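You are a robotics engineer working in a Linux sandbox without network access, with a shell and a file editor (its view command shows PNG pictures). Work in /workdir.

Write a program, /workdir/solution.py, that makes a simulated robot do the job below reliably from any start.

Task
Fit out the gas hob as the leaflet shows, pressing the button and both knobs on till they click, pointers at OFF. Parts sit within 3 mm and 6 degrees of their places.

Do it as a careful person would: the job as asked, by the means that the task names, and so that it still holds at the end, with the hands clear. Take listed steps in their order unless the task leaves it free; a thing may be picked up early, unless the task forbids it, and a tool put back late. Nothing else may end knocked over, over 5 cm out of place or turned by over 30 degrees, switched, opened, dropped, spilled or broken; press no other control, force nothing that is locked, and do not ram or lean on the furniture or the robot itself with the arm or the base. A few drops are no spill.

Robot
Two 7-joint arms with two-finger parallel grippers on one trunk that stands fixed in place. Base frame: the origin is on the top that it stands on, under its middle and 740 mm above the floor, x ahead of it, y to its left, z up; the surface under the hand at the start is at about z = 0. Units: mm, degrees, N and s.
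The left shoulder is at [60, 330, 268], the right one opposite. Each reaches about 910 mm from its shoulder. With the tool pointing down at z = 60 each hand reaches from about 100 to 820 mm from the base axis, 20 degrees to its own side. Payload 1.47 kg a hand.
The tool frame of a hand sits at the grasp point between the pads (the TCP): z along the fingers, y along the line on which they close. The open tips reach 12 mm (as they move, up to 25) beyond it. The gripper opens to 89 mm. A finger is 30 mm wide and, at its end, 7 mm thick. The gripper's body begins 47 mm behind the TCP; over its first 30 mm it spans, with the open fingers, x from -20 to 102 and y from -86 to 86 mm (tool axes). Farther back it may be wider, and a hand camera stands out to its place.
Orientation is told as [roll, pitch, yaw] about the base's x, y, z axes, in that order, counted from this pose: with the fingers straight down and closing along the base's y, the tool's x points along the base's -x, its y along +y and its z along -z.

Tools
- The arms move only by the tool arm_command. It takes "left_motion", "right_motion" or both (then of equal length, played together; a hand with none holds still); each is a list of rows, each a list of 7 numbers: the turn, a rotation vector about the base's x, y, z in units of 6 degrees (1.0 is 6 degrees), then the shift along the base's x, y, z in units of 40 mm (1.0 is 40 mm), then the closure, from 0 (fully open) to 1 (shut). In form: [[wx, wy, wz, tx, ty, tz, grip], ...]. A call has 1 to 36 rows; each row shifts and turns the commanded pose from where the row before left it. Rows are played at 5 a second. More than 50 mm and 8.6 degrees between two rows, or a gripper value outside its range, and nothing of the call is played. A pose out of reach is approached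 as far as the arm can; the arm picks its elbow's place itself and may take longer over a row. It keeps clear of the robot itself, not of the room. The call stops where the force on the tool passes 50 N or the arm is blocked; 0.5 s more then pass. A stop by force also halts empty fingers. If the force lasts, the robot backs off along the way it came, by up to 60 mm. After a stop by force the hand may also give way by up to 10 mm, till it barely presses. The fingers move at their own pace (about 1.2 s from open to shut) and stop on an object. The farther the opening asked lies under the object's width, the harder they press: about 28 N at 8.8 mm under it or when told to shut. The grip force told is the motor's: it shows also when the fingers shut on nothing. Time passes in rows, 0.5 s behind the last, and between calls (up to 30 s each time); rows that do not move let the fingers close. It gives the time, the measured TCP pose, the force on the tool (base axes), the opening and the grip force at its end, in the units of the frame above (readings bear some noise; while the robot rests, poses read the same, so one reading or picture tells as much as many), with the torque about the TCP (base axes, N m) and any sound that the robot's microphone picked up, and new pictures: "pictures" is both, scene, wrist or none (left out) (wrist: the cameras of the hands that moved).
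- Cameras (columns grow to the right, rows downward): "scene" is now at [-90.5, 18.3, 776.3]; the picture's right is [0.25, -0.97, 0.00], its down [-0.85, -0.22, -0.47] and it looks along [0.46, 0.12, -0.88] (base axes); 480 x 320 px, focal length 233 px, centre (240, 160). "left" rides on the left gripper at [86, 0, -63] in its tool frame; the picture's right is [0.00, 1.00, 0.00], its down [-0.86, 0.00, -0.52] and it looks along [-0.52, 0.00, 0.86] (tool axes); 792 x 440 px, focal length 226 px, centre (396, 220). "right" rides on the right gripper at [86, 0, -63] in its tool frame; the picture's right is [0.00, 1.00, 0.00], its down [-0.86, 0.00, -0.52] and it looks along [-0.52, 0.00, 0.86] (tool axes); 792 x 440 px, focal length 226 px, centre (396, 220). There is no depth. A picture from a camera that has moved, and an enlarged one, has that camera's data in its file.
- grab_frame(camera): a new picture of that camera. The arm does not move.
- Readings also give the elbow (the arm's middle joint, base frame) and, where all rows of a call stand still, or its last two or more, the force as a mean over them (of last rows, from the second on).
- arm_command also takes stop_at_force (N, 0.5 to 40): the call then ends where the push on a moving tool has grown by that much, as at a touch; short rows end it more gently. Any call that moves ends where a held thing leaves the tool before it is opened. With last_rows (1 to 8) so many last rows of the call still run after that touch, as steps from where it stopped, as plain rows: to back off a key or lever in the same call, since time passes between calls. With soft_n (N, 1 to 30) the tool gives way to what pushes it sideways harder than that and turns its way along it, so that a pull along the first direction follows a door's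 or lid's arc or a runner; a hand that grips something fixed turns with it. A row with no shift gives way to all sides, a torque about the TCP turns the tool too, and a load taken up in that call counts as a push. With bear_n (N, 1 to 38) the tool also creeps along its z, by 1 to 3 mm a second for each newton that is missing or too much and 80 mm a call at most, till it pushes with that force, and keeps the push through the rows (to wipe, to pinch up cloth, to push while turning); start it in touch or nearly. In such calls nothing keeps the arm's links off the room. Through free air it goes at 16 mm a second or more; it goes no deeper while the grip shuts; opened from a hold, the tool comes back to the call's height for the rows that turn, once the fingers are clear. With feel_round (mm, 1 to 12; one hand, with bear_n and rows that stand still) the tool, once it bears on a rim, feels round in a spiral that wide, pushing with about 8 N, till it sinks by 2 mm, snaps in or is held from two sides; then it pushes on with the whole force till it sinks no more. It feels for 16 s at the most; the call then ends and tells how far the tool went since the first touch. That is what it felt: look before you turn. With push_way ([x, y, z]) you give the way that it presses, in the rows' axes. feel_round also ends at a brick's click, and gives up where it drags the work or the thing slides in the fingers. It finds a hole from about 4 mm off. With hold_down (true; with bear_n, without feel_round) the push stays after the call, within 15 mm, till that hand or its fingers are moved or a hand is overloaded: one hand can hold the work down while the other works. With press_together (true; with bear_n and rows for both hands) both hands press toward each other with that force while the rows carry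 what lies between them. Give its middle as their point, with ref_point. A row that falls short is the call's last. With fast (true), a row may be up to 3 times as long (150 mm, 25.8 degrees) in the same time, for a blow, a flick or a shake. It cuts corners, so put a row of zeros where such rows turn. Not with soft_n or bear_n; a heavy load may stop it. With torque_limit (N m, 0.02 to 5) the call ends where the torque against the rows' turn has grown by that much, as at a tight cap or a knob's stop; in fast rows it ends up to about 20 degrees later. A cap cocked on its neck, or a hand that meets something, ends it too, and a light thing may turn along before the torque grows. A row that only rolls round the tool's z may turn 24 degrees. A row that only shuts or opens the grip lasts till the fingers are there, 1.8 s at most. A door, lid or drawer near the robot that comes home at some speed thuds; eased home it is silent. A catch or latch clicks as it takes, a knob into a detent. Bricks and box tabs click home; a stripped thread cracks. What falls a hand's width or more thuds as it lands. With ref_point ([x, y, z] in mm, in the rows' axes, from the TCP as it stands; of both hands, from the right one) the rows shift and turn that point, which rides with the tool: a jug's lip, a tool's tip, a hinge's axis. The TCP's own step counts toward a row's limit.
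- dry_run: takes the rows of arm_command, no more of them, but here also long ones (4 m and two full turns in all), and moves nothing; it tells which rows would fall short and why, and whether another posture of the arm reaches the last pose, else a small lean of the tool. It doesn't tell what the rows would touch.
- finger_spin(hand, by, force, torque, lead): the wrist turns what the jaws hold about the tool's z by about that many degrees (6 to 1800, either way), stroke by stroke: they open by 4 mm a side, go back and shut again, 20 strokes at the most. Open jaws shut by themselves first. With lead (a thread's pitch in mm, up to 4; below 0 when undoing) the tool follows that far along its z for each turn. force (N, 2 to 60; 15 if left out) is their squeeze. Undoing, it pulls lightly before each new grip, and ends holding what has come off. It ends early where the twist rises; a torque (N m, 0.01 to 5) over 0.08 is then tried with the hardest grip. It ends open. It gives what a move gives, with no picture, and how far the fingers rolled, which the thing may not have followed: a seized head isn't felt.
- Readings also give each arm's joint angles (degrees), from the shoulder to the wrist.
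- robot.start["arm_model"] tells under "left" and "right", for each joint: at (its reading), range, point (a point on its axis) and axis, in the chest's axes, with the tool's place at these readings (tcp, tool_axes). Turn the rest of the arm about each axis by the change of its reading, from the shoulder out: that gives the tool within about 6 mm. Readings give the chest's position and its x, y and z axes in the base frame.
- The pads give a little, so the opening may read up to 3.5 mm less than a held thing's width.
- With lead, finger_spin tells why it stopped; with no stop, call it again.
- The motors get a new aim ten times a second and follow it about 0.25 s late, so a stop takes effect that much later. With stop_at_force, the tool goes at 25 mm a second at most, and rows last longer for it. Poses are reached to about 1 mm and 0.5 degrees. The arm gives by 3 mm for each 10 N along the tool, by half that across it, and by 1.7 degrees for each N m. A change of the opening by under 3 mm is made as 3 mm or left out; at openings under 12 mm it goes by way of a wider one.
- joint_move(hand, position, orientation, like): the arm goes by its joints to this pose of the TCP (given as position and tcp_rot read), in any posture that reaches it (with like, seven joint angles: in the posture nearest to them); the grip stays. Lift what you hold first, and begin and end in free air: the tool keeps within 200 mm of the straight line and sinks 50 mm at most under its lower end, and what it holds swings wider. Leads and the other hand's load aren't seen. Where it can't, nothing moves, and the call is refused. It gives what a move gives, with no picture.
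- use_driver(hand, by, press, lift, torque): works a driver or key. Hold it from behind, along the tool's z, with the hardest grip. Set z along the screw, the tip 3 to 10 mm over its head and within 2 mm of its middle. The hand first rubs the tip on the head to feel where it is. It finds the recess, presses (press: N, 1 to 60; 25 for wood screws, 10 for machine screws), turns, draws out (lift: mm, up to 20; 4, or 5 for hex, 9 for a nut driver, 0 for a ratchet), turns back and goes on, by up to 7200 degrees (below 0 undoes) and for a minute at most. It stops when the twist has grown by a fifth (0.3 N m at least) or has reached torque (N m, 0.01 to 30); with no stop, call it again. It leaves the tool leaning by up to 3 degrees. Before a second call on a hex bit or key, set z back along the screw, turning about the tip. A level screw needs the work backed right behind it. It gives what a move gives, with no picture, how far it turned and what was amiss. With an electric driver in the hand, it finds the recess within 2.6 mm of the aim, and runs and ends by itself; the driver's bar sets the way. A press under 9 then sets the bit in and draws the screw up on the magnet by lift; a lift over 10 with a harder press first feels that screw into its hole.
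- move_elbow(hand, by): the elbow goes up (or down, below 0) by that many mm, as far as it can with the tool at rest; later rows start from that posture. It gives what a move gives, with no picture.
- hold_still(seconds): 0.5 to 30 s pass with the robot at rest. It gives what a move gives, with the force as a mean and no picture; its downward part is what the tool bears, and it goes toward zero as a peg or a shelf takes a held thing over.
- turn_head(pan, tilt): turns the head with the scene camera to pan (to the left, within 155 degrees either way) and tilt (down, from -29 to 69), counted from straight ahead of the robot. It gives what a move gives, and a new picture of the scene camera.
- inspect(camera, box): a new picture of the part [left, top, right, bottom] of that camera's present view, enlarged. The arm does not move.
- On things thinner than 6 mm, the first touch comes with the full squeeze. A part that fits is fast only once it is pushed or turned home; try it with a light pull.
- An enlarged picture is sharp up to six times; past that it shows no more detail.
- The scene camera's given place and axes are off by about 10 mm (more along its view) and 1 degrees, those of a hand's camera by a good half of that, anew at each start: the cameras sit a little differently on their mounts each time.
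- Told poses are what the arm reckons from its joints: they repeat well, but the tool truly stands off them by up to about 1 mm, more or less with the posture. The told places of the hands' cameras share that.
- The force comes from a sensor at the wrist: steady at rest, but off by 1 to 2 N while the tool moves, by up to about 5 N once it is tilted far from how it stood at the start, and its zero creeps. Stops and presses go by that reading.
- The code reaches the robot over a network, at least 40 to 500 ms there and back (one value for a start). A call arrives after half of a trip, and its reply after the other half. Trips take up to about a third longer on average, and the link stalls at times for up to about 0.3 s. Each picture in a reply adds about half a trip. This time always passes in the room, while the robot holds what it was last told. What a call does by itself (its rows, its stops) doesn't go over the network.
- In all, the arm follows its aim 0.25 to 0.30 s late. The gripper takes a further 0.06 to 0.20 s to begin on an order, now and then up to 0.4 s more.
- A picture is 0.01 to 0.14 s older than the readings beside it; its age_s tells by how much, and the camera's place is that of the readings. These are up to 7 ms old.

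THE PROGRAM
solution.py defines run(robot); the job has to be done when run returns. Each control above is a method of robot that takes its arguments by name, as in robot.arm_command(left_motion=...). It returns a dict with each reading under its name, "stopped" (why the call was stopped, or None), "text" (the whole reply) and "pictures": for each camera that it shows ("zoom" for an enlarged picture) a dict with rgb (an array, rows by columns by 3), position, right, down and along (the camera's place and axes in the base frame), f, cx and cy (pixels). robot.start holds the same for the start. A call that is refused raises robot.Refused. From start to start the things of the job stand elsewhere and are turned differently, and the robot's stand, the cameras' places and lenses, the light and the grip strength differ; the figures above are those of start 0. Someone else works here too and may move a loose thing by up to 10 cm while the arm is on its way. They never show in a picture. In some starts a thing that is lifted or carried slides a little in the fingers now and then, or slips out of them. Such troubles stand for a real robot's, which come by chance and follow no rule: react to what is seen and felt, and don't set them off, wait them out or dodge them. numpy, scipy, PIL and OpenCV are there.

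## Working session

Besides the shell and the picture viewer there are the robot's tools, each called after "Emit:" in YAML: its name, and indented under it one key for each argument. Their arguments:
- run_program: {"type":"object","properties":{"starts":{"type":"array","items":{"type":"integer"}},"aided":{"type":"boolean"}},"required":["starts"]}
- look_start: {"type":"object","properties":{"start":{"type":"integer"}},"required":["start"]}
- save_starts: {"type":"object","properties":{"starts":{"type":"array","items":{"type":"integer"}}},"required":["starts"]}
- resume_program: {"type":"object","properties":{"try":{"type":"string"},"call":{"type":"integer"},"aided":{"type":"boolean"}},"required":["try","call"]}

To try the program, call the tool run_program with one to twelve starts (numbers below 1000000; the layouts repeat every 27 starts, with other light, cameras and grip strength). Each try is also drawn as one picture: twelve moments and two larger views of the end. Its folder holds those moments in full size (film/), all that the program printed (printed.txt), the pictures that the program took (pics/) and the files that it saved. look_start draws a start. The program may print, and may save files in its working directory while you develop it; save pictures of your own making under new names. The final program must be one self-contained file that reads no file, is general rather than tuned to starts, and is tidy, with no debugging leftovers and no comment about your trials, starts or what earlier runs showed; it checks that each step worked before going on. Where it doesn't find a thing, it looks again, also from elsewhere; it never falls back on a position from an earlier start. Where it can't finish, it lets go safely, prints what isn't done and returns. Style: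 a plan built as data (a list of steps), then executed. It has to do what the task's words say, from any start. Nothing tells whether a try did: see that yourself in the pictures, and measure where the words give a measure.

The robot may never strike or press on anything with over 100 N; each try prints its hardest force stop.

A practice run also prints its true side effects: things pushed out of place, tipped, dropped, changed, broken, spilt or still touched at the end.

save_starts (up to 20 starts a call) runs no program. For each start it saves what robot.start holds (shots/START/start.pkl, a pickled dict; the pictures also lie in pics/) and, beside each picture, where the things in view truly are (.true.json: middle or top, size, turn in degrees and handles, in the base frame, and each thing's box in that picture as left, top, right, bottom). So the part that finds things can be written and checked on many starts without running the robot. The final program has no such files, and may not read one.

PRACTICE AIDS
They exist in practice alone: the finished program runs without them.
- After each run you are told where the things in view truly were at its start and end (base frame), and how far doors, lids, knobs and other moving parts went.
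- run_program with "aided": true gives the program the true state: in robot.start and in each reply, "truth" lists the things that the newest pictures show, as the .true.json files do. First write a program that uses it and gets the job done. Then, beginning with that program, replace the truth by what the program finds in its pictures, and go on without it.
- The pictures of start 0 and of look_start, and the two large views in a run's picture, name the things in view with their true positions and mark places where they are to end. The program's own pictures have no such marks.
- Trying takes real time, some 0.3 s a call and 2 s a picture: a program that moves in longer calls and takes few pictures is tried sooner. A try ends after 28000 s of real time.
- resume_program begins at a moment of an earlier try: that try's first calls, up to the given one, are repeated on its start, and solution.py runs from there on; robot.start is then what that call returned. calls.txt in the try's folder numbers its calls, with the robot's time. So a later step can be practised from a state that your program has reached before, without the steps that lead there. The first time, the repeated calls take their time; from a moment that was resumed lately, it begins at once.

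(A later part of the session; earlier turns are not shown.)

```bash
cd /workdir && cat src/b_arm.py
```

```text
# ----------------------------------------------------------------------------------------------------
# The robot's shape and kinematics

FULL_OPENING = 88.7
JOINT_AXES = (Z, Y, Z, Y, Z, Y, Z)

# Spheres (x, y, z, radius) that cover the right arm's links; the left arm is its mirror image.
LINK_SPHERES = (
    [(0, 0, -70, 48), (0, -8, 0, 52)],
    [(0, 72, -10, 54), (0, 72, 45, 54), (0, 72, 100, 52), (0, 10, 105, 48), (0, 0, 160, 45)],
    [(0, 0, 215, 45), (15, 0, 260, 46), (52, 30, 293, 45), (52, -25, 293, 45)],
    [(0, -75, 0, 45), (-35, -80, 45, 40), (-75, -70, 95, 42), (-77, 0, 100, 46), (-77, 0, 160, 45),
     (-77, 0, 215, 45)],
    [(0, -45, -85, 35), (0, -75, -45, 30), (0, -60, 0, 42)],
    [(0, 25, 0, 48), (0, -20, 0, 45), (-70, 0, -5, 52), (-76, 0, 55, 42)],
)
COLUMN_SPHERES = [(0, 0, -255, 60), (0, 0, -200, 50), (0, 0, -140, 48), (-80, 0, -235, 28)]
MAST_SPHERES = [(0, 0, 25, 58), (0, 0, 70, 58), (40, 0, 105, 28), (-50, 0, 100, 45), (-135, 0, 800, 80),
                *beads((-15, 0, 130), (-160, 0, 720), 34, 14)]


def tip_reach(opening):
    """How far the fingertips reach beyond the TCP."""
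    return math.sqrt(55 ** 2 - (opening / 2 - 9) ** 2) - 30.04


def hand_spheres(opening):
    tip, half = tip_reach(opening), opening / 2
    spheres = [(0, 0, -150, 42), (0, -14, -115, 40), (0, 14, -115, 40), (-42, 0, -118, 20),
               (-42, 0, -95, 19), (90, 0, -73, 21), (68, 0, -92, 12), (50, 0, -103, 12)]
    spheres += beads((0, -30, -70), (0, 30, -70), 27, 3)
    for side in (1, -1):
        spheres += [(0, side * (half + 8), tip - 55, 15), (0, side * (half + 28), tip - 72, 15),
                    (0, side * (half + 14), tip - 88, 14)]
        spheres += beads((0, side * (half + 7), tip - 16), (0, side * (half + 7), tip - 40), 9, 3)
        for x in (-11, 0, 11):
            spheres += beads((x, side * (half + 3.5), tip - 4), (x, side * (half + 3.5), tip - 40), 4.2, 4)
    return np.array(spheres, float)


def part_spheres(kind):
    """Spheres that cover a part, in its own frame."""
    if kind is not SUPPORT:
        points = np.vstack([ring(kind.radius - 8, kind.height / 2, 8), [0, 0, kind.height / 2]])
        return np.c_[points, np.full(len(points), kind.height / 2)]
    side = np.array(beads((SUPPORT_LEG, -SUPPORT_LEG, 36), (SUPPORT_LEG, 50, 36), 10, 6)
                    + [(SUPPORT_LEG, SUPPORT_LEG, 6, 6)])
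    return np.vstack([placed(side, upright(0, 0, 0, yaw)) for yaw in range(0, 360, 90)])


def bar_spheres():
    """Spheres that closely cover a pan support's bars, to tell what these hide."""
    side = np.array(beads((SUPPORT_LEG, -SUPPORT_LEG, 33), (SUPPORT_LEG, 68, 33), 6, 24)
                    + beads((29, 0, 44), (SUPPORT_LEG, 0, 44), 5, 9))
    return np.vstack([placed(side, upright(0, 0, 0, yaw)) for yaw in range(0, 360, 90)])


class Arm:
    """Kinematics of one arm, read from the robot's own model. Postures come in arrays, one a row."""

    def __init__(self, start, side):
        model = start["arm_model"][side]
        self.mirror = np.array([1, 1 if side == "right" else -1, 1, 1])
        self.low, self.high = np.array(model["range"], float).T
        self.signs, points = np.ones(7), []
        rotation, shift = np.eye(3), np.array(start["chest position"], float)
        for joint, (point, axis) in enumerate(zip(np.array(model["point"]), np.array(model["axis"]))):
            points.append(rotation @ point + shift)
            self.signs[joint] = np.sign((rotation @ axis)[JOINT_AXES[joint]])
            back = rotation_by(-model["at"][joint] * unit(axis))
            rotation, shift = rotation @ back, rotation @ (point - back @ point) + shift
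        in_plane = np.array([1.0, 0.0, 1.0])
        self.shoulder = points[0]
        self.upper, self.fore = (points[3] - points[0]) * in_plane, (points[4] - points[3]) * in_plane
        self.hand = (rotation @ model["tcp"] + shift - points[4]) * in_plane
        self.mount = np.round(rotation @ np.array(model["tool_axes"]).T)
        self.column = np.array(COLUMN_SPHERES, float) + [*self.shoulder, 0]

    def frames(self, postures):
        """Rotations and origins of the seven links; the last one is the tool."""
        angles = np.atleast_2d(postures) * self.signs
        rotations = list(itertools.accumulate(
            (turn(axis, angles[:, joint]) for joint, axis in enumerate(JOINT_AXES)), np.matmul))
        rotations[6] = rotations[6] @ self.mount
        shoulder = np.tile(self.shoulder, (len(angles), 1))
        elbow = shoulder + rotations[2] @ self.upper
        wrist = elbow + rotations[3] @ self.fore
        return rotations, [shoulder] * 3 + [elbow, wrist, wrist, wrist + rotations[5] @ self.hand]

    def tool_pose(self, posture):
        rotations, origins = self.frames(posture)
        return make_pose(origins[6][0], rotations[6][0])

    def spheres(self, postures, on_tool):
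        """Centres and radii of the spheres on the links and the tool, and the link of each."""
        groups = [np.array(group, float) * self.mirror for group in LINK_SPHERES] + [on_tool]
        centres = [origin[:, None] + group[:, :3] @ rotation.transpose(0, 2, 1)
                   for group, rotation, origin in zip(groups, *self.frames(postures))]
        links = np.repeat(np.arange(7), [len(group) for group in groups])
        return np.concatenate(centres, 1), np.vstack(groups)[:, 3], links

    def slack(self, postures):
        """Degrees left to the nearest joint limit."""
        return np.minimum(postures - self.low, self.high - postures).min(-1)

    def awkwardness(self, postures):
        """A cost that favours postures in one upright plane, well inside the limits and not stretched."""
        twists = np.abs(postures[:, [2, 4]])
        return (0.2 * twists.sum(1) + 0.4 * np.minimum(twists, 180 - twists).sum(1)
                + 0.05 * np.abs(postures[:, 6]) + 3 * np.maximum(15 - self.slack(postures), 0)
                + 2 * np.maximum(45 - postures[:, 3], 0))

    def solve(self, pose, swivel_step=15.0):
        """Postures that reach a tool pose, for each way in which the wrist can swivel round the tool."""
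        position, rotation = pose[:3, 3], pose[:3, :3]
        along, outward = rotation[:, 2], (position - self.shoulder) * [1, 1, 0]
        radial = unit(np.cross(along, np.cross(outward, UP)))
        swivel = np.radians(np.arange(-180, 180, swivel_step))[:, None]
        x6 = np.cos(swivel) * radial + np.sin(swivel) * np.cross(along, radial)
        y6 = np.cross(along, x6)
        link6 = np.stack([x6, y6, np.tile(along, (len(x6), 1))], -1)
        to_wrist = position - link6 @ self.hand - self.shoulder
        way, upper, fore = unit(to_wrist), norm(self.upper), norm(self.fore)
        offset = math.atan2(self.upper[0], self.upper[2]) - math.atan2(self.fore[0], self.fore[2])
        with np.errstate(invalid="ignore", divide="ignore"):
            q4 = np.arccos((norm(to_wrist) ** 2 - upper ** 2 - fore ** 2) / (2 * upper * fore)) + offset
            unbend = turn(Y, -np.degrees(q4))
            local = unit(unbend @ self.upper + self.fore)
            share = (way * y6).sum(1)
            across = y6 - share[:, None] * way
            cosine = local[:, 2] * share / (local[:, 0] * norm(across))
            sine, across = np.sqrt(1 - cosine ** 2), unit(across)
        postures = []
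        for elbow, flip in itertools.product((1, -1), repeat=2):
            side = cosine[:, None] * across + elbow * sine[:, None] * np.cross(way, across)
            x4, z4 = local[:, :1] * way + local[:, 2:] * side, local[:, 2:] * way - local[:, :1] * side
            link4 = np.stack([x4, np.cross(z4, x4), z4], -1)
            link3, wrist = link4 @ unbend, link4.transpose(0, 2, 1) @ link6
            roll = link6.transpose(0, 2, 1) @ rotation @ self.mount.T
            postures.append(np.stack([
                np.arctan2(flip * link3[:, 1, 2], flip * link3[:, 0, 2]),
                flip * np.arccos(np.clip(link3[:, 2, 2], -1, 1)),
                np.arctan2(flip * link3[:, 2, 1], -flip * link3[:, 2, 0]), q4,
                np.arctan2(-wrist[:, 0, 1], wrist[:, 1, 1]), np.arctan2(-wrist[:, 2, 0], wrist[:, 2, 2]),
                np.arctan2(roll[:, 1, 0], roll[:, 0, 0])], 1))
        postures = np.degrees(np.concatenate(postures)) * self.signs
        postures = postures[np.isfinite(postures).all(1)]
        return postures[self.slack(postures) > 3]

    def shifted(self, postures, shift, steps=5):
        """Postures along a straight shift of the tool with the least joint motion: (steps + 1, n, 7)."""
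        trail = [np.atleast_2d(postures)]
        rotations, origins = self.frames(postures)
        start, heading = origins[6], rotations[6]
        for step in range(1, steps + 1):
            now = trail[-1]
            for _ in range(2):
                rotations, origins = self.frames(now)
                axes = [rotations[j][:, :, JOINT_AXES[j]] for j in range(6)] + [rotations[5][:, :, Z]]
                jacobian = np.stack([sign * np.c_[np.cross(axis, origins[6] - origin) / 300, axis]
                                     for sign, axis, origin in zip(self.signs, axes, origins)], -1)
                error = np.c_[(start + shift * step / steps - origins[6]) / 300,
                              np.cross(rotations[6], heading, axis=1).sum(2) / 2]
                normal = jacobian @ jacobian.transpose(0, 2, 1) + 1e-5 * np.eye(6)
                change = jacobian.transpose(0, 2, 1) @ np.linalg.solve(normal, error[..., None])
                now = now + np.degrees(change[..., 0])
            trail.append(now)
        return np.array(trail)


# ----------------------------------------------------------------------------------------------------
# Clearance and routes

LINK_MARGIN = 10.0      # links keep this much more distance than the hand does
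ARM_MARGIN, MAST_MARGIN = 27.0, 4.0     # the robot may stop this far from itself
TRAVEL_ROOM = np.array([12.0, 5.0, 60.0])   # toward things, toward the robot itself, and above the bench
LEAST_ROOM = 2.0
JOINT_WEIGHTS = np.array([1.0, 1.0, 0.8, 0.8, 0.6, 0.6, 0.3])


@dataclass
class Descent:
    pose: np.ndarray        # of the tool at the bottom
    hover: np.ndarray       # posture at the top
    height: float
    cost: float


@dataclass
class Space:
    """The room that an arm has, with the spheres `on_tool` at its tool."""
    arm: Arm
    on_tool: np.ndarray
    blocks: list
    others: np.ndarray              # spheres of the other arm
    failed: list                    # hovering postures from which the way down proved blocked
    load_up: np.ndarray = None      # the direction in the tool's frame that is to stay vertical

    def to_things(self, centres, radii):
        """Distance of each sphere from the things. The bench top is known best and counts as farther."""
        heights = centres[..., 2] - radii
        gaps, all_radii = 3 * heights, np.broadcast_to(radii, heights.shape)
        for block in self.blocks:
            near = heights < block.top + 40
            gaps[near] = np.minimum(gaps[near], block.distance(centres[near]) - all_radii[near])
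        return gaps

    def tool_clearance(self, pose):
        return self.to_things(apply(pose, self.on_tool[:, :3]), self.on_tool[:, 3]).min()

    def clearance(self, postures):
        """The room left in each posture: toward things, and toward the robot itself."""
        centres, radii, links = self.arm.spheres(postures, self.on_tool)
        things = (self.to_things(centres, radii) - LINK_MARGIN * (links < 6))[:, links > 1].min(1)
        fixed = np.vstack([self.others + [0, 0, 0, ARM_MARGIN], self.arm.column + [0, 0, 0, ARM_MARGIN],
                           np.add(MAST_SPHERES, [0, 0, 0, MAST_MARGIN])])
        moving = links > 1
        gaps = (cdist(centres[:, moving].reshape(-1, 3), fixed[:, :3]) - fixed[:, 3]).min(1)
        robot = (gaps.reshape(len(centres), -1) - radii[moving]).min(1)
        inner, outer = links < 2, links > 3
        between = norm(centres[:, inner, None] - centres[:, None, outer])
        own = (between - radii[inner, None] - radii[outer]).min((1, 2))
        return things, np.minimum(robot, own - ARM_MARGIN)

    def descent(self, pose, height, near=None, squeeze=0.0):
        """The best way to come straight down on a tool pose from that high above it, or None.

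        The arm may come nearer to the robot's body than its margins say by `squeeze`.
        """
        room = min(self.tool_clearance(raised(pose, up)) for up in (0, 15, 40))
        postures = self.arm.solve(pose) if room > LEAST_ROOM else []
        if not len(postures):
            return None

        def effort(candidates):
            detour = 0 if near is None else 0.5 * norm((candidates - near) * JOINT_WEIGHTS)
            return self.arm.awkwardness(candidates) + detour

        postures = postures[np.argsort(effort(postures))[:24]]
        things, robot = self.clearance(postures)
        postures = postures[np.minimum(things, robot + squeeze) > LEAST_ROOM][:8]
        if not len(postures):
            return None
        trail = self.arm.shifted(postures, height * UP, 4)
        things, robot = np.reshape(self.clearance(trail.reshape(-1, 7)), (2, *trail.shape[:2])).min(1)
        slack = self.arm.slack(trail).min(0)
        miss = norm(self.arm.frames(trail[-1])[1][6] - raised(pose, height)[:3, 3])
        costs = (effort(postures) + np.abs(np.diff(trail, axis=0)).max((0, 2)) + 300 * abs(pose[Z, Y])
                 + 5 * np.maximum(14 - things, 0) + 4 * np.maximum(14 - robot, 0))
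        costs[(np.minimum(things, robot + squeeze) < LEAST_ROOM) | (slack < 2.5) | (miss > 1)] = np.inf
        for posture in self.failed:
            costs += 15 * np.maximum(30 - norm((trail[-1] - posture) * JOINT_WEIGHTS), 0)
        best = np.argmin(costs)
        return Descent(pose, trail[-1, best], height, costs[best]) if costs[best] < 400 else None

    def leaning(self, postures):
        """How far a held part leans in each posture."""
        if self.load_up is None:
            return np.zeros(len(postures))
        return np.degrees(np.arccos(np.clip((self.arm.frames(postures)[0][6] @ self.load_up)[:, 2], -1, 1)))

    def levelled(self, posture, lowest):
        """The nearest posture in which the tool, or its load, hangs plumb at least that high."""
        pose = self.arm.tool_pose(posture)
        up = pose[:3, :3] @ (-UP if self.load_up is None else self.load_up)
        axis = unit(np.cross(up, UP)) * math.degrees(math.acos(np.clip(up[2], -1, 1)))
        position = [*pose[:2, 3], max(pose[2, 3], lowest)]
        found = self.arm.solve(make_pose(position, rotation_by(axis) @ pose[:3, :3]))
        return found[np.argmin(norm((found - posture) * JOINT_WEIGHTS))] if len(found) else posture


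class RouteSearch:
    """Grows a tree of free straight joint moves from both ends of a route until the two trees meet."""

    def __init__(self, space, start, goal, refused):
        self.space, self.ends, self.refused = space, np.array([start, goal]), refused
        self.end_room = np.minimum(self.room(self.ends) - 1.5, TRAVEL_ROOM[:, None])
        self.most_lean = 18.0

    def room(self, postures):
        """The height counts apart from the things, since a loose part may have been moved anywhere."""
        centres, radii, _ = self.space.arm.spheres(postures, self.space.on_tool)
        return np.array([*self.space.clearance(postures), (centres[..., 2] - radii).min(1)])

    def free(self, postures):
        """Near an end of the route, as little room will do as that end has."""
        near_end = cdist(postures * JOINT_WEIGHTS, self.ends * JOINT_WEIGHTS) < 12
        needed = np.where(near_end, self.end_room[:, None], TRAVEL_ROOM[:, None, None]).min(2)
        free = (self.room(postures) > needed).all(0) & (self.space.leaning(postures) < self.most_lean)
        for posture in self.refused:
            free &= near_end.any(1) | (norm((postures - posture) * JOINT_WEIGHTS) > 12)
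        return free

    def advance(self, start, end):
        """The share of a straight move that is free."""
        shares = np.linspace(0, 1, 2 + int(norm((end - start) * JOINT_WEIGHTS) / 1.5))
        for index in range(1, len(shares), 20):
            free = self.free(start + shares[index:index + 20, None] * (end - start))
            if not free.all():
                return shares[max(index + np.argmin(free) - 4, 0)]
        return 1.0

    def grow(self, tree, toward):
        """Extend a tree, kept as a list of chains from its root. Gives the chain that got there, if any."""
        chain = min(tree, key=lambda chain: norm((chain[-1] - toward) * JOINT_WEIGHTS))
        share = self.advance(chain[-1], toward)
        if share > 0:
            tree.append(chain + [chain[-1] + share * (toward - chain[-1])])
        return tree[-1] if share == 1 else None

    def straightened(self, route):
        kept = [0]
        while kept[-1] < len(route) - 1:
            kept.append(next(i for i in range(len(route) - 1, kept[-1], -1)
                             if i == kept[-1] + 1 or self.advance(route[kept[-1]], route[i]) == 1))
        return [route[i] for i in kept]

    def run(self, random):
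        start, goal = self.ends
        if self.advance(start, goal) == 1:
            return [start, goal]
        lowest = min(self.space.arm.tool_pose(end)[2, 3] for end in self.ends)
        trees = [[start]], [[goal]]
        for attempt in range(900):
            spread, self.most_lean = min(6 + attempt / 4, 70), 18 + max(attempt - 60, 0) / 4
            guess = start + random.uniform(0, 1) * (goal - start) + random.normal(0, spread, 7)
            if attempt % 2 or self.space.load_up is not None:
                guess = self.space.levelled(guess, lowest + random.uniform(0, 5 * spread))
            if self.space.arm.slack(guess) < 3 or not self.free(guess[None])[0]:
                continue
            side = random.integers(2)
            self.grow(trees[side], guess)
            if self.grow(trees[1 - side], trees[side][-1][-1]):
                return self.straightened(trees[0][-1] + trees[1][-1][-2::-1])
        raise Setback("no free route for the arm")
```

```bash
cd /workdir && cat src/c_choose.py src/d_hand.py
```

```text
# ----------------------------------------------------------------------------------------------------
# Choosing grips

OPEN_TO_TAKE, OPEN_TO_LEAVE = 16.0, 10.0    # beyond the part's width
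PAD_HALF, TIP_GAP = 15.0, 2.3               # half a finger's width; how far its corners keep off the floor
# The hand's pitch and how far off the pads' middle the part sits, from the plainest grip on.
STYLES = ((0, 0), (0, 8), (0, -8), (12, 6), (-12, -6), (12, -8), (-12, 8), (24, 6), (-24, -6), (24, -8),
          (-24, 8), (33, 6), (-33, -9), (-33, 6), (42, 6), (-24, -11), (45, 10), (57, 10))
# From these grips the hand can swing through a right angle and still set the part down.
TIPPING_STYLES = ((57, 10), (-33, -10), (48, 10), (-42, -10))
SQUEEZES = (0, 6, 12, 18)


@dataclass(eq=False)
class Grip:
    """A way to hold a part: the tool's pose in the part's frame."""
    kind: Kind
    tool: np.ndarray

    def turns(self, place, free):
        """Turns of the part about its axis that make no difference."""
        if tip_of(place) == ON_ITS_SIDE:
            jaws_plumb = math.degrees(math.atan2(*self.tool[:2, 1]) - math.atan2(*place[2, :2]))
            return [jaws_plumb - 90, jaws_plumb + 90]
        free = free or not self.kind.period or tip_of(place) == UPSIDE_DOWN
        return range(0, 360, 15 if free else int(self.kind.period))

    def short_of(self, place):
        """The place, raised as far as the hand needs to keep off the bench."""
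        spheres = placed(hand_spheres(self.kind.width), place @ self.tool)
        return raised(place, np.clip(TIP_GAP - (spheres[:, 2] - spheres[:, 3]).min(), 0, 16))


def grips_for(kind, pitch, offset, tip=UPRIGHT):
    """The grips of one style on a part that lies that way up."""
    slant, outward = math.sin(math.radians(abs(pitch))), 0 if pitch > 0 else 180
    if kind is SUPPORT:
        yaws = [] if offset != 6 * np.sign(pitch) else [0, 180] if pitch == 0 else [outward]
        offset, depth, contact = 0, 0, [SUPPORT_HOLD + 8 * slant, 0, kind.tip_height + 2 * slant]
    elif tip == ON_ITS_SIDE:
        yaws, offset, depth = [outward, 180 - outward], offset / 3, 6
        contact = [kind.rim / 2, 0, kind.radius]
    elif tip == UPSIDE_DOWN:
        yaws, depth, contact = [outward], 0, [0, 0, 0]
    else:
        yaws, depth, contact = range(0, 360, 15) if kind is KNOB else [0], 0, [0, 0, kind.tip_height]
    overhang = (PAD_HALF - offset * np.sign(pitch)) * slant + depth * math.cos(math.radians(pitch))
    contact[2] = max(contact[2], TIP_GAP + overhang)
    if tip != ON_ITS_SIDE and contact[2] > kind.height - (kind.rim if tip else 2) - 2:
        return []
    pads = np.array([-offset, 0, tip_reach(kind.width) - depth])
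    rotations = [turn(Z, yaw) @ turn(Y, pitch) @ TOOL_DOWN for yaw in yaws]
    return [Grip(kind, inverse(kind.lying(tip=tip)) @ make_pose(contact - rotation @ pads, rotation))
            for rotation in rotations]


def frame_grips(pitch):
    """Grips on a pan support's frame, near a corner: they reach farther, but only serve to slide it."""
    rotation = turn(Y, pitch) @ TOOL_DOWN
    tips = [np.array([42, side * SUPPORT_LEG, 28]) for side in (1, -1)]
    return [Grip(SUPPORT, make_pose(tip - tip_reach(10) * rotation[:, 2], rotation)) for tip in tips]


@dataclass
class Move:
    """One hand takes a part with one grip and puts it on its seat, or on the bench for a better grip."""
    hand: "Hand"
    part: Part
    grip: Grip
    onward: np.ndarray = None       # the place on the bench, if it is not for the seat yet
    slide: np.ndarray = None        # the shift along the bench, if it is not to be lifted


@dataclass
class Chooser:
    """Finds the hand and the grip for a part, and places on the bench for parts that need a new grip."""
    bench: Bench
    hands: list
    feet: np.ndarray
    squeeze: float = 0.0

    def best_descent(self, hand, grip, place, opening, free=False, near=None):
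        """The best descent on a part at `place`, among the turns that make no difference."""
        part = Part(grip.kind, place)
        space = hand.space(self.bench.obstacles(without=part), grip.kind.width + opening, parked=True)
        height = max(self.bench.carrying_height() - part.lowest, 40.0)
        descents = [space.descent(place @ upright(0, 0, 0, angle) @ grip.tool, height, near, self.squeeze)
                    for angle in grip.turns(place, free)]
        return min(filter(None, descents), default=None, key=lambda descent: descent.cost)

    def taking(self, hand, grip, place, free=False, near=None):
        return self.best_descent(hand, grip, place, OPEN_TO_TAKE, free, near)

    def leaving(self, hand, grip, place, free=False, near=None):
        return self.best_descent(hand, grip, grip.short_of(place), OPEN_TO_LEAVE, free, near)

    def fitting_ways(self, step):
        """Hands and grips, style by style, that can put the part on its seat, with the cost of each."""
        for pitch, offset in STYLES:
            if pitch == 0 or step.kind is SUPPORT:      # a slanted finger would foul a round part's seat
                ways = [(hand, grip, self.leaving(hand, grip, self.bench.seat(step)))
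                        for hand in self.hands for grip in grips_for(step.kind, pitch, offset)]
                yield [(hand, grip, descent.cost) for hand, grip, descent in ways if descent]

    def taking_ways(self, part, styles):
        """Hands and grips that can take the part where it is: the best few of each style."""
        for style in styles:
            ways = [(hand, grip, self.taking(hand, grip, part.pose))
                    for hand in self.hands for grip in grips_for(part.kind, *style, tip_of(part.pose))]
            for hand, grip, _ in sorted((way for way in ways if way[2]), key=lambda way: way[2].cost)[:4]:
                yield hand, grip

    def direct(self, ways, part):
        """The cheapest of these ways that also takes the part where it is, as (cost, move), or None."""
        if tip_of(part.pose) != UPRIGHT:
            return None
        options = [(cost, hand, grip, self.taking(hand, grip, part.pose)) for hand, grip, cost in ways]
        return min(((cost + descent.cost + 30 * hand.is_parked, Move(hand, part, grip))
                    for cost, hand, grip, descent in options if descent),
                   default=None, key=lambda option: option[0])

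    def free_spots(self, part, hands):
        """Spots on the bench with room for the part and in easy reach of the hands, the nearest first."""
        spans = [np.arange(-half + 130, half - 130, 35.0) for half in self.bench.top_half]
        points = apply(self.bench.top, [(x, y, 0) for x in spans[0] for y in spans[1]])
        room = np.min([block.sideways(points) for block in self.bench.obstacles(without=part)], 0)
        room = np.minimum(room, cdist(points[:, :2], self.feet).min(1) - 110)
        room -= part.kind.radius * (1.42 if part.kind is SUPPORT else 1)
        order = np.argsort(norm(points - part.middle) + 8 * np.maximum(60 - room, 0))
        return [points[i, :2] for i in order
                if room[i] > 15 and all(hand.reaches_well(points[i, :2]) for hand in hands)]

    def relay(self, ways, part):
        """A move that leaves the part upright where one of these ways leads on to the seat, or None."""
        finishers = {hand: grip for hand, grip, _ in sorted(ways, key=lambda way: -way[2])}
        for hand, grip in self.taking_ways(part, TIPPING_STYLES if tip_of(part.pose) else STYLES):
            for finisher in sorted(finishers, key=lambda finisher: finisher is not hand):
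                for spot in self.free_spots(part, (hand, finisher))[:12]:
                    place = part.kind.lying(*spot)
                    if (self.leaving(hand, grip, place, free=True)
                            and self.taking(finisher, finishers[finisher], place, free=True)):
                        return Move(hand, part, grip, place)
        return None

    def lay_ready(self, part, tip):
        """A move that leaves a part that way up, at a place where it can be taken or tipped over, or None."""
        for hand, grip in self.taking_ways(part, STYLES if tip == tip_of(part.pose) else TIPPING_STYLES):
            for spot in self.free_spots(part, [hand])[:8]:
                places = [part.kind.lying(*spot, tip, yaw)
                          for yaw in (range(0, 360, 30) if tip == ON_ITS_SIDE else [0])]
                options = [(self.leaving(hand, grip, place, free=True), place) for place in places]
                for _, place in sorted((option for option in options if option[0]), key=lambda o: o[0].cost):
                    if tip == UPRIGHT or any(self.taking_ways(Part(part.kind, place), TIPPING_STYLES[:2])):
                        return Move(hand, part, grip, place)
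        return None

    def slide(self, ways, part):
        """A move that slides a far pan support to where one of these ways can take it, or None."""
        outline = apply(part.pose, part_spheres(SUPPORT)[:, :3] * [1, 1, 0])
        blocks = self.bench.obstacles(without=part)
        for hand in self.hands:
            inward = unit((hand.arm.shoulder - part.pose[:3, 3]) * [1, 1, 0])
            shifts = [length * turn(Z, angle) @ inward for length in (50, 80, 110, 140)
                      for angle in (0, 15, -15, 30, -30, 45, -45, 60, -60)]
            shifts = [shift for shift in shifts if all(
                block.sideways(outline + shift * share).min() > 14
                for block in blocks for share in (0.25, 0.5, 0.75, 1))]
            grips = [grip for pitch in (0, 12, 24, 33, 42, 50) for grip in frame_grips(pitch)
                     if self.taking(hand, grip, part.pose)]
            for grip, shift in itertools.product(grips[:2], shifts):
                there = Part(SUPPORT, make_pose(shift * 0.8) @ part.pose)
                if self.direct(ways, there) and self.leaving(hand, grip, make_pose(shift) @ part.pose):
                    return Move(hand, part, grip, slide=shift)
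        return None

    def detour(self, ways, part):
        """A move that brings the part nearer to being taken in one of these ways, or None."""
        if tip_of(part.pose) == UPSIDE_DOWN:
            return self.lay_ready(part, ON_ITS_SIDE) or self.lay_ready(part, UPSIDE_DOWN)
        if tip_of(part.pose) == ON_ITS_SIDE:
            return self.relay(ways, part) or self.lay_ready(part, ON_ITS_SIDE)
        return self.relay(ways, part) or (self.slide(ways, part) if part.kind is SUPPORT else None)

    def without(self, *parts):
        return replace(self, bench=self.bench.less(*parts))

    def toward_seat(self, step, parts):
        """A move that brings one of these parts onto the step's seat or nearer to it, or None."""
        every_way = []
        for ways in self.without(*parts).fitting_ways(step):
            every_way += ways
            options = list(filter(None, (self.direct(ways, part) for part in parts)))
            if options:
                return min(options, key=lambda option: option[0])[1]
        return first(self.without(part).detour(every_way, part) for part in parts)

    def aside(self, parts):
        """A move that takes one of these parts out of the way, or None."""
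        return first(self.without(part).lay_ready(part, tip_of(part.pose)) for part in parts)

    def crowding(self, part):
        """The parts that stand close round one and can be taken away, the nearest first."""
        others = self.bench.less(part).loose + [other for other in self.bench.seated() if other.kind is SUPPORT]
        gaps = {other: other.block.sideways(part.middle) - part.kind.radius for other in others}
        return sorted((other for other in others if gaps[other] < 40), key=gaps.get)

    def choose(self, step):
        """The next move toward this step, or None. What lies astray on the hob comes first."""
        astray = self.bench.astray_on_hob()
        parts = [part for part in astray or self.bench.loose if part.kind is step.kind]
        for squeeze in SQUEEZES:
            self.squeeze = squeeze
            move = self.toward_seat(step, parts) if parts else self.aside(astray)
            if move:
                return move
        self.squeeze = 0
        return first(self.aside(self.crowding(part)) for part in parts or astray)

# ----------------------------------------------------------------------------------------------------
# Moving the hands

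PARKED = np.array([-155.0, -15, 0, 40, 0, -25, 0])      # upright over its own base, clear of all


class Rig:
    """The robot with its latest readings and its two hands, of which one works while the other waits."""

    def __init__(self, robot, bench):
        self.robot, self.bench, self.readings = robot, bench, robot.start
        self.clicks = 0
        self.random = np.random.default_rng(0)
        self.hands = [Hand(self, side) for side in ("left", "right")]
        self.feet = np.array([(0, 0)] + [hand.arm.shoulder[:2] for hand in self.hands])     # of mast and arms

    def call(self, control, **arguments):
        reply = getattr(self.robot, control)(**arguments)
        if "time_s" in reply:
            self.readings = reply
        self.clicks += any(sound in str(reply.get("heard")) for sound in ("snap", "click"))
        return reply

    @property
    def working_hand(self):
        return min(self.hands, key=lambda hand: hand.is_parked)

    def spheres(self):
        return np.vstack([hand.spheres(hand.posture) for hand in self.hands] + [MAST_SPHERES])


class Hand:
    def __init__(self, rig, side):
        self.rig, self.side, self.arm = rig, side, Arm(rig.robot.start, side)
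        self.aim, self.closure = self.pose, 0.0     # as last commanded
        self.held = None                            # the Grip on the part that it carries
        self.is_parked = False
        self.failed = []                            # hovering postures that led to no grip
        self.refused = []                           # postures that the robot would not go to

    def reading(self, name):
        return np.array(self.rig.readings[f"{self.side}_{name}"], float)

    @property
    def other(self):
        return next(hand for hand in self.rig.hands if hand is not self)

    @property
    def posture(self):
        return self.reading("joint angles")

    @property
    def pose(self):
        turned = Rotation.from_euler("xyz", self.reading("tcp_rot"), degrees=True)
        return make_pose(self.reading("position"), turned.as_matrix() @ TOOL_DOWN)

    @property
    def load(self):
        return Part(self.held.kind, self.pose @ inverse(self.held.tool))

    @property
    def opening(self):
        return float(np.clip(self.reading("grip_width"), 0, FULL_OPENING))

    def spheres(self, posture):
        centres, radii, _ = self.arm.spheres(posture, hand_spheres(self.opening))
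        return np.vstack([np.c_[centres[0], radii], self.arm.column])

    def space(self, blocks, opening=None, parked=False):
        """The room that this arm has with the other one where it is, or else parked."""
        other = self.other.spheres(PARKED if parked else self.other.posture)
        on_tool = hand_spheres(self.opening if opening is None else opening)
        return Space(self.arm, on_tool, blocks, other, self.failed)

    def travel_space(self, goal):
        """The room that this arm has with its load, on the way to a posture."""
        space = self.space(self.rig.bench.obstacles())
        if self.held:
            load = placed(part_spheres(self.held.kind), inverse(self.held.tool))
            space.on_tool = np.vstack([space.on_tool, load])
            up_now, up_then = self.pose[2, :3], self.arm.tool_pose(goal)[2, :3]
            space.load_up = up_then if up_now @ up_then > 0.97 else None
        return space

    def reaches_well(self, spot):
        return 260 < norm(spot - self.arm.shoulder[:2]) < 620 and spot[0] > 100

    def plumb_at(self, point, roll=0.0):
        """A tool pose that points down; unless it is rolled, its camera is on the side away from the shoulder."""
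        x, y = (point - self.arm.shoulder)[:2]
        return make_pose(point, turn(Z, math.degrees(math.atan2(y, x)) + 180 + roll) @ TOOL_DOWN)

    def nearest_first(self, *rolls):
        """Rising rolls of the wrist, begun from the end that it is nearer to."""
        return rolls if self.posture[6] < 0 else rolls[::-1]

    def posture_for(self, pose, room=20.0):
        """An easy posture for a pose in free air, or None."""
        postures = self.arm.solve(pose)
        if len(postures):
            space = self.space(self.rig.bench.obstacles(), parked=True)
            postures = postures[np.min(space.clearance(postures), 0) > room]
        return postures[np.argmin(self.arm.awkwardness(postures))] if len(postures) else None

    def park(self):
        if not self.is_parked:
            self.follow_route(PARKED)
            self.is_parked = True

    def travel(self, goal):
        """Go to a posture through free air, with the other hand out of the way."""
        self.other.park()
        self.follow_route(goal)

    def try_travel(self, goal):
        try:
            self.travel(goal)
        except Setback:
            return False
        return True

    def follow_route(self, goal):
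        self.is_parked = False
        for _ in range(8):
            route = RouteSearch(self.travel_space(goal), self.posture, goal, self.refused).run(self.rig.random)
            if all(self.follow_line(a, b) for a, b in zip(route, route[1:])):
                return
        raise Setback(f"the {self.side} arm does not get to its goal")

    def follow_line(self, start, end, stretch=50.0):
        """Move by the joints, in stretches so short that the arm keeps to the planned line."""
        postures = np.linspace(start, end, 1 + math.ceil(max(np.abs(end - start)[:6].max(), 1) / stretch))
        for before, posture in zip(postures, postures[1:]):
            pose = self.arm.tool_pose(posture)
            angles = Rotation.from_matrix(pose[:3, :3] @ TOOL_DOWN).as_euler("xyz", degrees=True)
            try:
                reply = self.rig.call("joint_move", hand=self.side, position=pose[:3, 3].tolist(),
                                      orientation=angles.tolist(), like=posture.tolist())
            except self.rig.robot.Refused:
                if stretch > 10 and self.follow_line(before, posture, stretch / 2.5):
                    continue
                self.refused.append(posture)
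                return False
            self.aim = self.pose if reply["stopped"] else pose
            self.check_load()
            if reply["stopped"]:
                self.refused.append(posture)
            elbow = self.arm.frames(posture)[1][3][0]
            if reply["stopped"] or norm(self.reading("elbow") - elbow) > 60:
                return False
        return True

    def rows_to(self, target, stride):
        shift = target[:3, 3] - self.aim[:3, 3]
        twist = Rotation.from_matrix(target[:3, :3] @ self.aim[:3, :3].T).as_rotvec(degrees=True)
        count = int(np.clip(math.ceil(max(norm(shift) / stride, norm(twist) / 5)), 1, 33))
        return [[*(twist / count / 6), *(shift / count / 40), self.closure]] * count

    def command(self, rows, **options):
        return self.rig.call("arm_command", **{f"{self.side}_motion": rows}, **options)

    def still(self, count):
        return [[0.0] * 6 + [self.closure]] * count

    def glide(self, target, stride=20.0, **options):
        """Move the tool along a straight line. Tells whether it arrived."""
        start = self.aim[:3, 3]
        reply = self.command(self.rows_to(target, stride), **options)
        arrived = not reply["stopped"] and norm(self.pose[:3, 3] - target[:3, 3]) < 3
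        if arrived:
            self.aim = target
        else:
            way = unit(target[:3, 3] - start)
            self.aim = make_pose(start + way * (way @ (self.pose[:3, 3] - start)), self.aim[:3, :3])
        self.check_load()
        return arrived

    def settle(self, target):
        """Glide to a pose, then take out the error that the arm's readings show. Tells whether it arrived."""
        if not self.glide(target, 5, stop_at_force=10):
            return False
        self.glide(target @ inverse(self.pose) @ target)
        return True

    def rise(self, height):
        """Go straight up until the TCP is that high."""
        if height > self.aim[2, 3] + 1:
            self.glide(raised(self.aim, height - self.aim[2, 3]))

    def set_opening(self, opening):
        if abs(1 - opening / FULL_OPENING - self.closure) > 0.005:
            self.closure = float(np.clip(1 - opening / FULL_OPENING, 0, 1))
            self.command(self.still(1))

    def check_load(self):
        if self.held and ("left the tool" in str(self.rig.readings.get("stopped"))
                          or self.opening < min(self.held.kind.width - 5, self.held.kind.width * 0.7)):
            part, self.held = self.load, None
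            self.rig.bench.doubt(part)
            raise Setback(f"the {part.kind.name} slipped out of the fingers")
```

```bash
cd /workdir && cat src/e_view.py; sed -n 1,260p src/f_find.py
```

```text
# ----------------------------------------------------------------------------------------------------
# Pictures

HAND_CAMERA = make_pose([86, 0, -63], turn(Y, -31.1) @ turn(Z, 90))     # in the tool's frame
GREY, GREEN, RED = np.array([[1 / 3, 1 / 3, 1 / 3], [-0.5, 1, -0.5], [1, -0.5, -0.5]], np.float32)
BENCH_GREEN = 0.14      # how much greener than grey the bench top is


def smoothed(picture):
    return cv2.GaussianBlur(np.asarray(picture["rgb"], np.float32), (0, 0), 0.7) + 8


class Camera:
    """What is learnt about one camera: its tint, and the shift and turn from its told place to the true one."""

    def __init__(self, picture):
        self.mount = np.zeros(6)
        colours = smoothed(picture).reshape(-1, 3)
        colours = colours[colours @ GREY > 50]
        counts, levels = np.histogram(np.log(colours) @ GREEN, 100, (-0.15, 0.35))
        counts = gaussian_filter1d(counts.astype(float), 1.5)
        pairs = counts * np.interp(levels[:-1] + BENCH_GREEN, levels[:-1], counts, right=0)
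        self.balance = np.array([1, math.exp(-levels[np.argmax(pairs)]), 1], np.float32)

    def correction(self, mount=None):
        mount = self.mount if mount is None else mount
        return make_pose(mount[:3], rotation_by(mount[3:]))


class View:
    """A picture, with the spheres (the robot's body) and the blocks that hide things in it."""

    def __init__(self, picture, camera, spheres):
        self.camera, self.colours = camera, smoothed(picture) * camera.balance
        self.size = np.array(self.colours.shape[1::-1])
        self.focal, self.centre = picture["f"], np.array([picture["cx"], picture["cy"]]) - 0.5
        axes = np.stack([picture["right"], picture["down"], picture["along"]], 1)
        self.told = make_pose(picture["position"], axes)
        self.spheres = spheres[norm(spheres[:, :3] - picture["position"]) > spheres[:, 3] + 4]
        grey, greenness = self.colours @ GREY, np.log(self.colours) @ GREEN / BENCH_GREEN
        self.shade = grey / self.bench_level(grey, (greenness > 0.6) & (grey > 40))
        self.bench = np.clip(1.4 * greenness - 0.2, 0, 1) * np.clip(3 * self.shade - 1, 0, 1)
        self.free_depth = self.depth_map(self.spheres)

    def bench_level(self, grey, is_bench):
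        """How bright the bench is round each pixel."""
        def spread(values):
            small = cv2.resize(values.astype(np.float32), tuple(self.size // 8), interpolation=cv2.INTER_AREA)
            return cv2.resize(cv2.GaussianBlur(small, (0, 0), self.focal / 60), tuple(self.size))
        overall = np.median(grey[is_bench] if is_bench.any() else grey)
        return (spread(grey * is_bench) + 0.01 * overall) / (spread(is_bench) + 0.01)

    def depth_map(self, spheres, margin=2.0):
        """For every fourth pixel, how far the sight is free of these spheres."""
        rays, centres = unit(self.rays(level_grid((0, 0), self.size, 4, 0)[..., :2])), spheres[:, :3] - self.eye
        along = rays @ centres.T
        met = (along > 0) & (norm(centres) ** 2 - along ** 2 < (spheres[:, 3] + margin) ** 2)
        return np.where(met, along, 1e4).min(-1).astype(np.float32)

    def pose(self, mount=None):
        return self.told @ self.camera.correction(mount)

    @property
    def eye(self):
        return self.pose()[:3, 3]

    def rays(self, pixels):
        pose = self.pose()
        return (pixels - self.centre) / self.focal @ pose[:3, :2].T + pose[:3, 2]

    def project(self, points, mount=None):
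        pose = self.pose(mount)
        local = (points - pose[:3, 3]) @ pose[:3, :3]
        return self.centre + self.focal * local[..., :2] / np.maximum(local[..., 2:], 1e-3)

    def scale(self, points):
        """Pixels to the millimetre at these points."""
        return self.focal / norm(points - self.eye)

    def detail(self, points):
        """The same on a level surface, in the direction in which it is foreshortened."""
        return self.scale(points) * unit(self.eye - points)[..., 2]

    def shows(self, points, blocks=()):
        pixels = self.project(points)
        shown = ((pixels >= 2) & (pixels < self.size - 3)).all(-1)
        shown &= sample(self.free_depth, pixels / 4, cv2.INTER_NEAREST) > norm(points - self.eye)
        for block in blocks:
            shown &= ~block.hides(points, self.eye)
        return shown

    def at(self, channel, points):
        return sample(channel, self.project(points))


def sample(channel, pixels, how=cv2.INTER_LINEAR):
    grid = np.clip(pixels, -1e4, 1e4).astype(np.float32).reshape(len(pixels), -1, 2)
    values = cv2.remap(channel, grid, None, how, borderMode=cv2.BORDER_REPLICATE)
    return values.reshape(pixels.shape[:-1] + channel.shape[2:])


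def level_grid(low, high, cell, z):
    """Points of a level grid; its first index runs along y and its second along x."""
    x, y = np.meshgrid(np.arange(low[0], high[0], cell), np.arange(low[1], high[1], cell))
    return np.stack([x, y, np.full(x.shape, float(z))], -1)


def find_bench_top(views):
    """The pose and the half sizes of the green bench top, whose far long edge runs along the wall, or None."""
    grid = level_grid((-1500, -1700), (1700, 1700), 10, 0)
    green = np.zeros(grid.shape[:2], bool)
    for view in views:
        near = norm(grid - view.eye) < 2.6 * view.eye[2]
        green |= near & view.shows(grid) & (view.at(view.bench, grid) > 0.7)
    green = cv2.morphologyEx(green.astype(np.uint8), cv2.MORPH_OPEN, np.ones((3, 3)))
    _, labels, stats, _ = cv2.connectedComponentsWithStats(green)
    points = grid[(green > 0) & (stats[labels, cv2.CC_STAT_AREA] > 150)]
    if len(points) < 2000:
        return None
    (x, y), sides, yaw = cv2.minAreaRect(points[:, :2].astype(np.float32))
    yaw = wrap(yaw + (90 if sides[0] < sides[1] else 0) - 90, 180) + 90
    return upright(x, y, 0, yaw), np.array([max(sides), min(sides)]) / 2


# ----------------------------------------------------------------------------------------------------
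# Finding things in pictures

# Mixes of the colours in which the ground is brighter than a thing of that colour.
CONTRASTS = {"steel": [7 * GREEN], "light": [3 * GREEN - 1.5 * GREY], "dark": [3 * GREEN + 1.5 * GREY],
             "glossy": [3 * GREEN + 1.5 * GREY, 5 * GREEN], "red": [GREY - 1.5 * RED],
             "shiny": [4 * GREEN - 2 * GREY, 2.5 * GREY, -2.5 * GREY]}
MOUNT_ERROR = np.array([5.0, 5.0, 5.0, 0.6, 0.6, 0.6])
LEVEL_LEEWAY = np.array([15.0, 15.0, 0, 0, 0, 8.0])     # of a thing that stands on something level
FLOATING_LEEWAY = LEVEL_LEEWAY + [0, 0, 8, 0, 0, 0]
LEANING_LEEWAY = LEVEL_LEEWAY + [0, 0, 8, 12, 12, 0]
FAINTEST_EDGE = 0.22
CLOSE_BY = 260.0
OUTLINE, SPOT, RIM = range(3)
POINTER = np.array([(x, y, KNOB.height) for x, y in ((-1.5, 4), (1.5, 4), (1.5, 16.2), (-1.5, 16.2))])


def box(x, y, z):
    return np.array(list(itertools.product(x, y, z)), float)


def lathed(*profile):
    return np.vstack([ring(radius, z, 48) for radius, z in profile])


def circle(centre, radius, z):
    return ring(radius, z, int(np.clip(2 * radius, 10, 48))) + [*centre, 0]


def underneath(radius, z):
    return circle((0, 0), radius, z)[::-1]


@dataclass
class Shape:
    """How a thing looks: the corners of its convex solids, and closed lines round its finer features."""
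    colour: str
    solids: list
    spots: tuple = ()       # darker than what is round them
    rims: tuple = ()        # darker or brighter, as the light falls
    spacing: float = 3.0

    def along(self, loop):
        """Points spaced along a closed line, and the line's directions there."""
        spans = np.roll(loop, -1, 0) - loop
        counts = np.maximum(np.round(norm(spans) / self.spacing), 1).astype(int)
        side = np.repeat(np.arange(len(counts)), counts)
        shares = (np.arange(len(side)) - (np.cumsum(counts) - counts)[side] + 0.5) / counts[side]
        return loop[side] + shares[:, None] * spans[side], unit(spans[side])

    def markings(self):
        """Rows of point, direction, normal and sort. A line runs counterclockwise round its normal."""
        rows = [np.zeros((0, 10))]
        for sort, loop in [(SPOT, spot) for spot in self.spots] + [(RIM, rim) for rim in self.rims]:
            points, ways = self.along(loop)
            normal = unit(np.cross(loop, np.roll(loop, -1, 0)).sum(0))
            rows.append(np.c_[points, ways, np.tile([*normal, sort], (len(points), 1))])
        return np.vstack(rows)

    def outline(self, pose, eye):
        """Points on the outline seen from `eye`, and its directions there."""
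        ahead = unit(pose[:3, 3] - eye) if np.abs(self.solids[0]).max() < 50 else -UP
        right = unit(np.cross(ahead, [0.1, 1, 0.2]))
        to_eye = inverse(make_pose(eye, np.c_[right, np.cross(right, ahead), -ahead])) @ pose

        def flat(points):
            seen = apply(to_eye, points).astype(np.float32)
            return seen[:, :2] / np.maximum(-seen[:, 2:], 1)

        hulls = [solid[cv2.convexHull(flat(solid), returnPoints=False).ravel()] for solid in self.solids]
        lines = [self.along(hull) for hull in hulls]
        points, ways = map(np.vstack, zip(*lines))
        owner = np.repeat(np.arange(len(hulls)), [len(line) for line, _ in lines])
        keep, seen, depths = np.ones(len(points), bool), flat(points), -apply(to_eye, points)[:, 2]
        for index, corners in enumerate(map(flat, hulls)):
            outward = unit(np.roll(corners, -1, 0) - corners) @ [[0, -1], [1, 0]]
            keep &= (owner == index) | ((seen @ outward.T - (corners * outward).sum(1)).max(1) * depths > 1)
        return points[keep], ways[keep]

    def edges(self, pose, eye):
        """Points on the edges seen from `eye`, the edges' directions there, and the sort of each edge."""
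        (points, ways), marks = self.outline(pose, eye), self.markings
        marks = marks[(unit(apply(inverse(pose), eye) - marks[:, :3]) * marks[:, 6:9]).sum(1) > 0.25]
        sorts = np.r_[np.full(len(points), OUTLINE), marks[:, 9].astype(int)]
        return np.vstack([points, marks[:, :3]]), np.vstack([ways, marks[:, 3:6]]), sorts

    def stencil(self, yaw, cell, band):
        """Weights that give 1 on a map where the shape is 1 and the ground round it is 0."""
        plans = [solid @ turn(Z, yaw)[:2].T / cell for solid in self.solids]
        reach, pen = math.ceil(band / cell), cv2.getStructuringElement
        half = math.ceil(np.abs(np.vstack(plans)).max()) + reach + 1
        body = np.zeros((2 * half + 1,) * 2, np.uint8)
        for plan in plans:
            cv2.fillConvexPoly(body, cv2.convexHull(((plan + half) * 16).astype(np.int32)), 1, shift=4)
        pen = pen(cv2.MORPH_ELLIPSE, (2 * reach + 1,) * 2)
        inner, outer = body - cv2.erode(body, pen), cv2.dilate(body, pen) - body
        return (inner / inner.sum() - outer / outer.sum()).astype(np.float32)


def all_round(points, count):
    return [points @ turn(Z, angle).T for angle in np.arange(count) * 360 / count]


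def support_shape():
    quarter = [box((69.1, 78.8), (-78.8, 78.8), (28.1, 37.8)), box((25, 78.8), (-3.9, 3.9), (39.8, 47.9)),
               lathed((4, 0), (4, 28))[::4] + [SUPPORT_LEG, SUPPORT_LEG, 0]]
    return Shape("dark", [solid for piece in quarter for solid in all_round(piece, 4)], spacing=5.0)


def crown_shape(radius, fallen):
    """Its plumb faces mirror the bench, so of an upright one only the top makes the outline."""
    inner, outer, bore, spigot = radius - 1.7, radius + 0.1, radius - 14.6, radius - 9.4
    notch = np.array([(inner, 0.75, 20), (inner, -0.75, 20), (outer, -0.75, 19.5), (outer, 0.75, 19.5)])
    slot = np.array([(outer, 0.75, 19), (outer, -0.75, 19), (outer, -0.75, 13.2), (outer, 0.75, 13.2)])
    top, bottom, mouth = (radius - 0.2, 19.3), (radius - 0.2, 9.5), circle((0, 0), bore, 19.4)
    if not fallen:
        return Shape("light", [lathed(top)], all_round(notch, 24), [mouth])
    return Shape("shiny", [lathed(top, bottom), lathed((spigot, 0.3), (spigot, 9))],
                 all_round(notch, 24) + all_round(slot, 24), [mouth, underneath(bore, 0)])


def cap_shape(radius):
    solids = [lathed((radius - 0.1, 7.1), (radius - 0.1, 14.2), (radius - 1.85, 16)),
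              lathed((radius - 16.8, 0), (radius - 15.6, 1.3), (radius - 15.6, 7))]
    return Shape("dark", solids, rims=[underneath(radius - 16.2, 0.6)])


@functools.cache
def shape_of(kind, fallen=False):
    if kind is SUPPORT:
        return support_shape()
    if kind is KNOB:
        return Shape("glossy", [lathed((18, 0), (17.7, 22), (15.7, 24))], [underneath(3.4, 1.2)],
                     [POINTER] if fallen else ())
    if kind is BUTTON:
        return Shape("red", [lathed((10.9, 0), (10.7, 16), (8.7, 18))], [underneath(4.4, 1.2)],
                     [circle((0, 0), 10.7, 16)])
    return crown_shape(kind.radius, fallen) if kind.colour == "light" else cap_shape(kind.radius)


def hob_shape():
    plate = box(*np.outer(PLATE_HALF, (-1, 1)), (BODY_Z, PLATE_Z))
    body = box(*np.outer(BODY_HALF, (-1, 1)), (0, BODY_Z))
    rims = [circle(LARGE_CUP, radius, CUP_Z - 0.4) for radius in (21.3, 31.8)]
    rims += [circle(SMALL_CUP, radius, CUP_Z - 0.4) for radius in (15.0, 24.8)]
    rims += [circle(xy, radius, 47.0) for xy in SOCKETS for radius in (6.0, 8.8)]
    return Shape("steel", [plate, body], [circle(xy, 2.55, PLATE_Z + 0.7) for xy in OFF_DOTS], rims, 6.0)


def leaflet_solid():
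    (length, depth), ridge = LEAFLET_HALF, LEAFLET_HALF[1] - LEAFLET_LEAN * LEAFLET_HEIGHT
    return np.vstack([box((-length, length), (-depth, depth), [0]),
                      box((-length, length), [ridge], [LEAFLET_HEIGHT])])


HOB_SHAPE, LEAFLET_SHAPE = hob_shape(), Shape("light", [leaflet_solid()], spacing=10.0)
POINTER_SHAPE = Shape("light", [POINTER], spacing=0.5)


@dataclass
class Match:
    """Where a picture shows the edges of a shape."""
    view: View
    points: np.ndarray      # in the shape's frame
    pixels: np.ndarray
    normals: np.ndarray
    sorts: np.ndarray
    looked_for: int         # how many edge points are in sight
    in_all: int

    def misses(self, pose, mount=None):
        return ((self.view.project(apply(pose, self.points), mount) - self.pixels) * self.normals).sum(1)


def expected_edges(view, shape, pose, blocks):
    """Where the pose puts those edges of the shape that the picture can show, or None."""
    points, ways, sorts = shape.edges(pose, view.eye)
    in_all, shown = len(points), view.shows(apply(pose, points), blocks)
    shown &= (sorts == OUTLINE) | (view.scale(apply(pose, points)) * shape.spacing > 2.5)
    if shown.sum() < 6:
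        return None
    points, ways, sorts = points[shown], ways[shown], sorts[shown]
    pixels = view.project(apply(pose, points))
    normals = unit(view.project(apply(pose, points + 0.1 * ways)) - pixels) @ [[0, 1], [-1, 0]]
    return Match(view, points, pixels, normals, sorts, len(points), in_all)


def edge_strength(edges, colour, shifts, width=1.0):
    """How strongly each edge shows when it is shifted by each of these amounts, all in pixels."""
    inner, outer = (sample(edges.view.colours, (edges.pixels + side * edges.normals)[:, None] + shifts)
                    for side in (-width, width))
    change = (outer - inner) / ((outer + inner) @ GREY / 2).mean(1)[:, None, None]
    contrast, brighter = np.max([change @ mix for mix in CONTRASTS[colour]], 0), 2.5 * change @ GREY
    return np.choose(edges.sorts[:, None], [contrast, brighter, np.abs(brighter)])


def match_edges(view, shape, pose, reach, blocks=()):
    """Looks for each edge of the shape within `reach` mm of where the pose puts it."""
    edges = expected_edges(view, shape, pose, blocks)
    if edges is None:
        return None
    spans = np.maximum(reach * view.scale(apply(pose, edges.points)), 1.5)
    steps = np.linspace(-1, 1, 2 * int(np.clip(2 * np.median(spans), 4, 24)) + 1)
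    strength = edge_strength(edges, shape.colour, (spans[:, None] * steps)[..., None] * edges.normals[:, None])
    best = np.argmax(strength * (1 - 0.4 * steps ** 2), 1)
    at = np.clip(best, 1, len(steps) - 2)
    before, peak, after = (strength[np.arange(len(at)), at + i] for i in (-1, 0, 1))
    finer = np.clip((before - after) / (2 * np.minimum(before - 2 * peak + after, -1e-6)), -1, 1)
    pixels = edges.pixels + (spans * (steps[at] + finer * (steps[1] - steps[0])))[:, None] * edges.normals
    found = (best == at) & (peak > FAINTEST_EDGE)
    return replace(edges, points=edges.points[found], pixels=pixels[found], normals=edges.normals[found],
                   sorts=edges.sorts[found])


@dataclass
class Fit:
    pose: np.ndarray
    agreement: float = 0.0      # the share of the edges in sight that were found in their place
    in_sight: float = 0.0       # the share of the edges in sight, in the best picture
    markings: float = 0.0       # the part of the agreement that comes from spots and rims

    @property
    def sureness(self):
        return self.agreement * min(1.0, 0.5 + self.in_sight)

    @property
    def is_sure(self):
        return self.sureness > 0.6

    @property
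    def merit(self):
        """Of two fits to the same outline, the one that also explains markings is the better."""
        return self.sureness + 2 * min(self.markings, 0.12) * self.agreement


def fit_shape(views, shape, pose, leeway, reaches, blocks=(), pivot=None, cameras=()):
    """Moves a pose until the shape's edges lie on those in the pictures.

    `leeway` is the likely shift and turn along the axes of `pivot`, by default the shape's own.
    The mounts of the given cameras are corrected along with the pose.
    """
    pivot = pose if pivot is None else pivot
    held_at, scales = inverse(pivot) @ pose, np.concatenate([leeway] + [MOUNT_ERROR] * len(cameras))
    state = np.concatenate([np.zeros(6)] + [camera.mount / MOUNT_ERROR for camera in cameras])
    free = np.flatnonzero(scales)

    def unpack(state):
        change, *mounts = (state * scales).reshape(-1, 6)
        return pivot @ make_pose(change[:3], rotation_by(change[3:])) @ held_at, dict(zip(cameras, mounts))

    def misses(state):
        pose, mounts = unpack(state)
        return np.concatenate([match.misses(pose, mounts.get(match.view.camera)) for match in matches])

    for reach in reaches:
        matches = list(filter(None, (match_edges(view, shape, pose, reach, blocks) for view in views)))
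        if sum(len(match.points) for match in matches) < 6:
            return Fit(pose)
        scale = np.concatenate([match.view.scale(apply(pose, match.points)) for match in matches])
```

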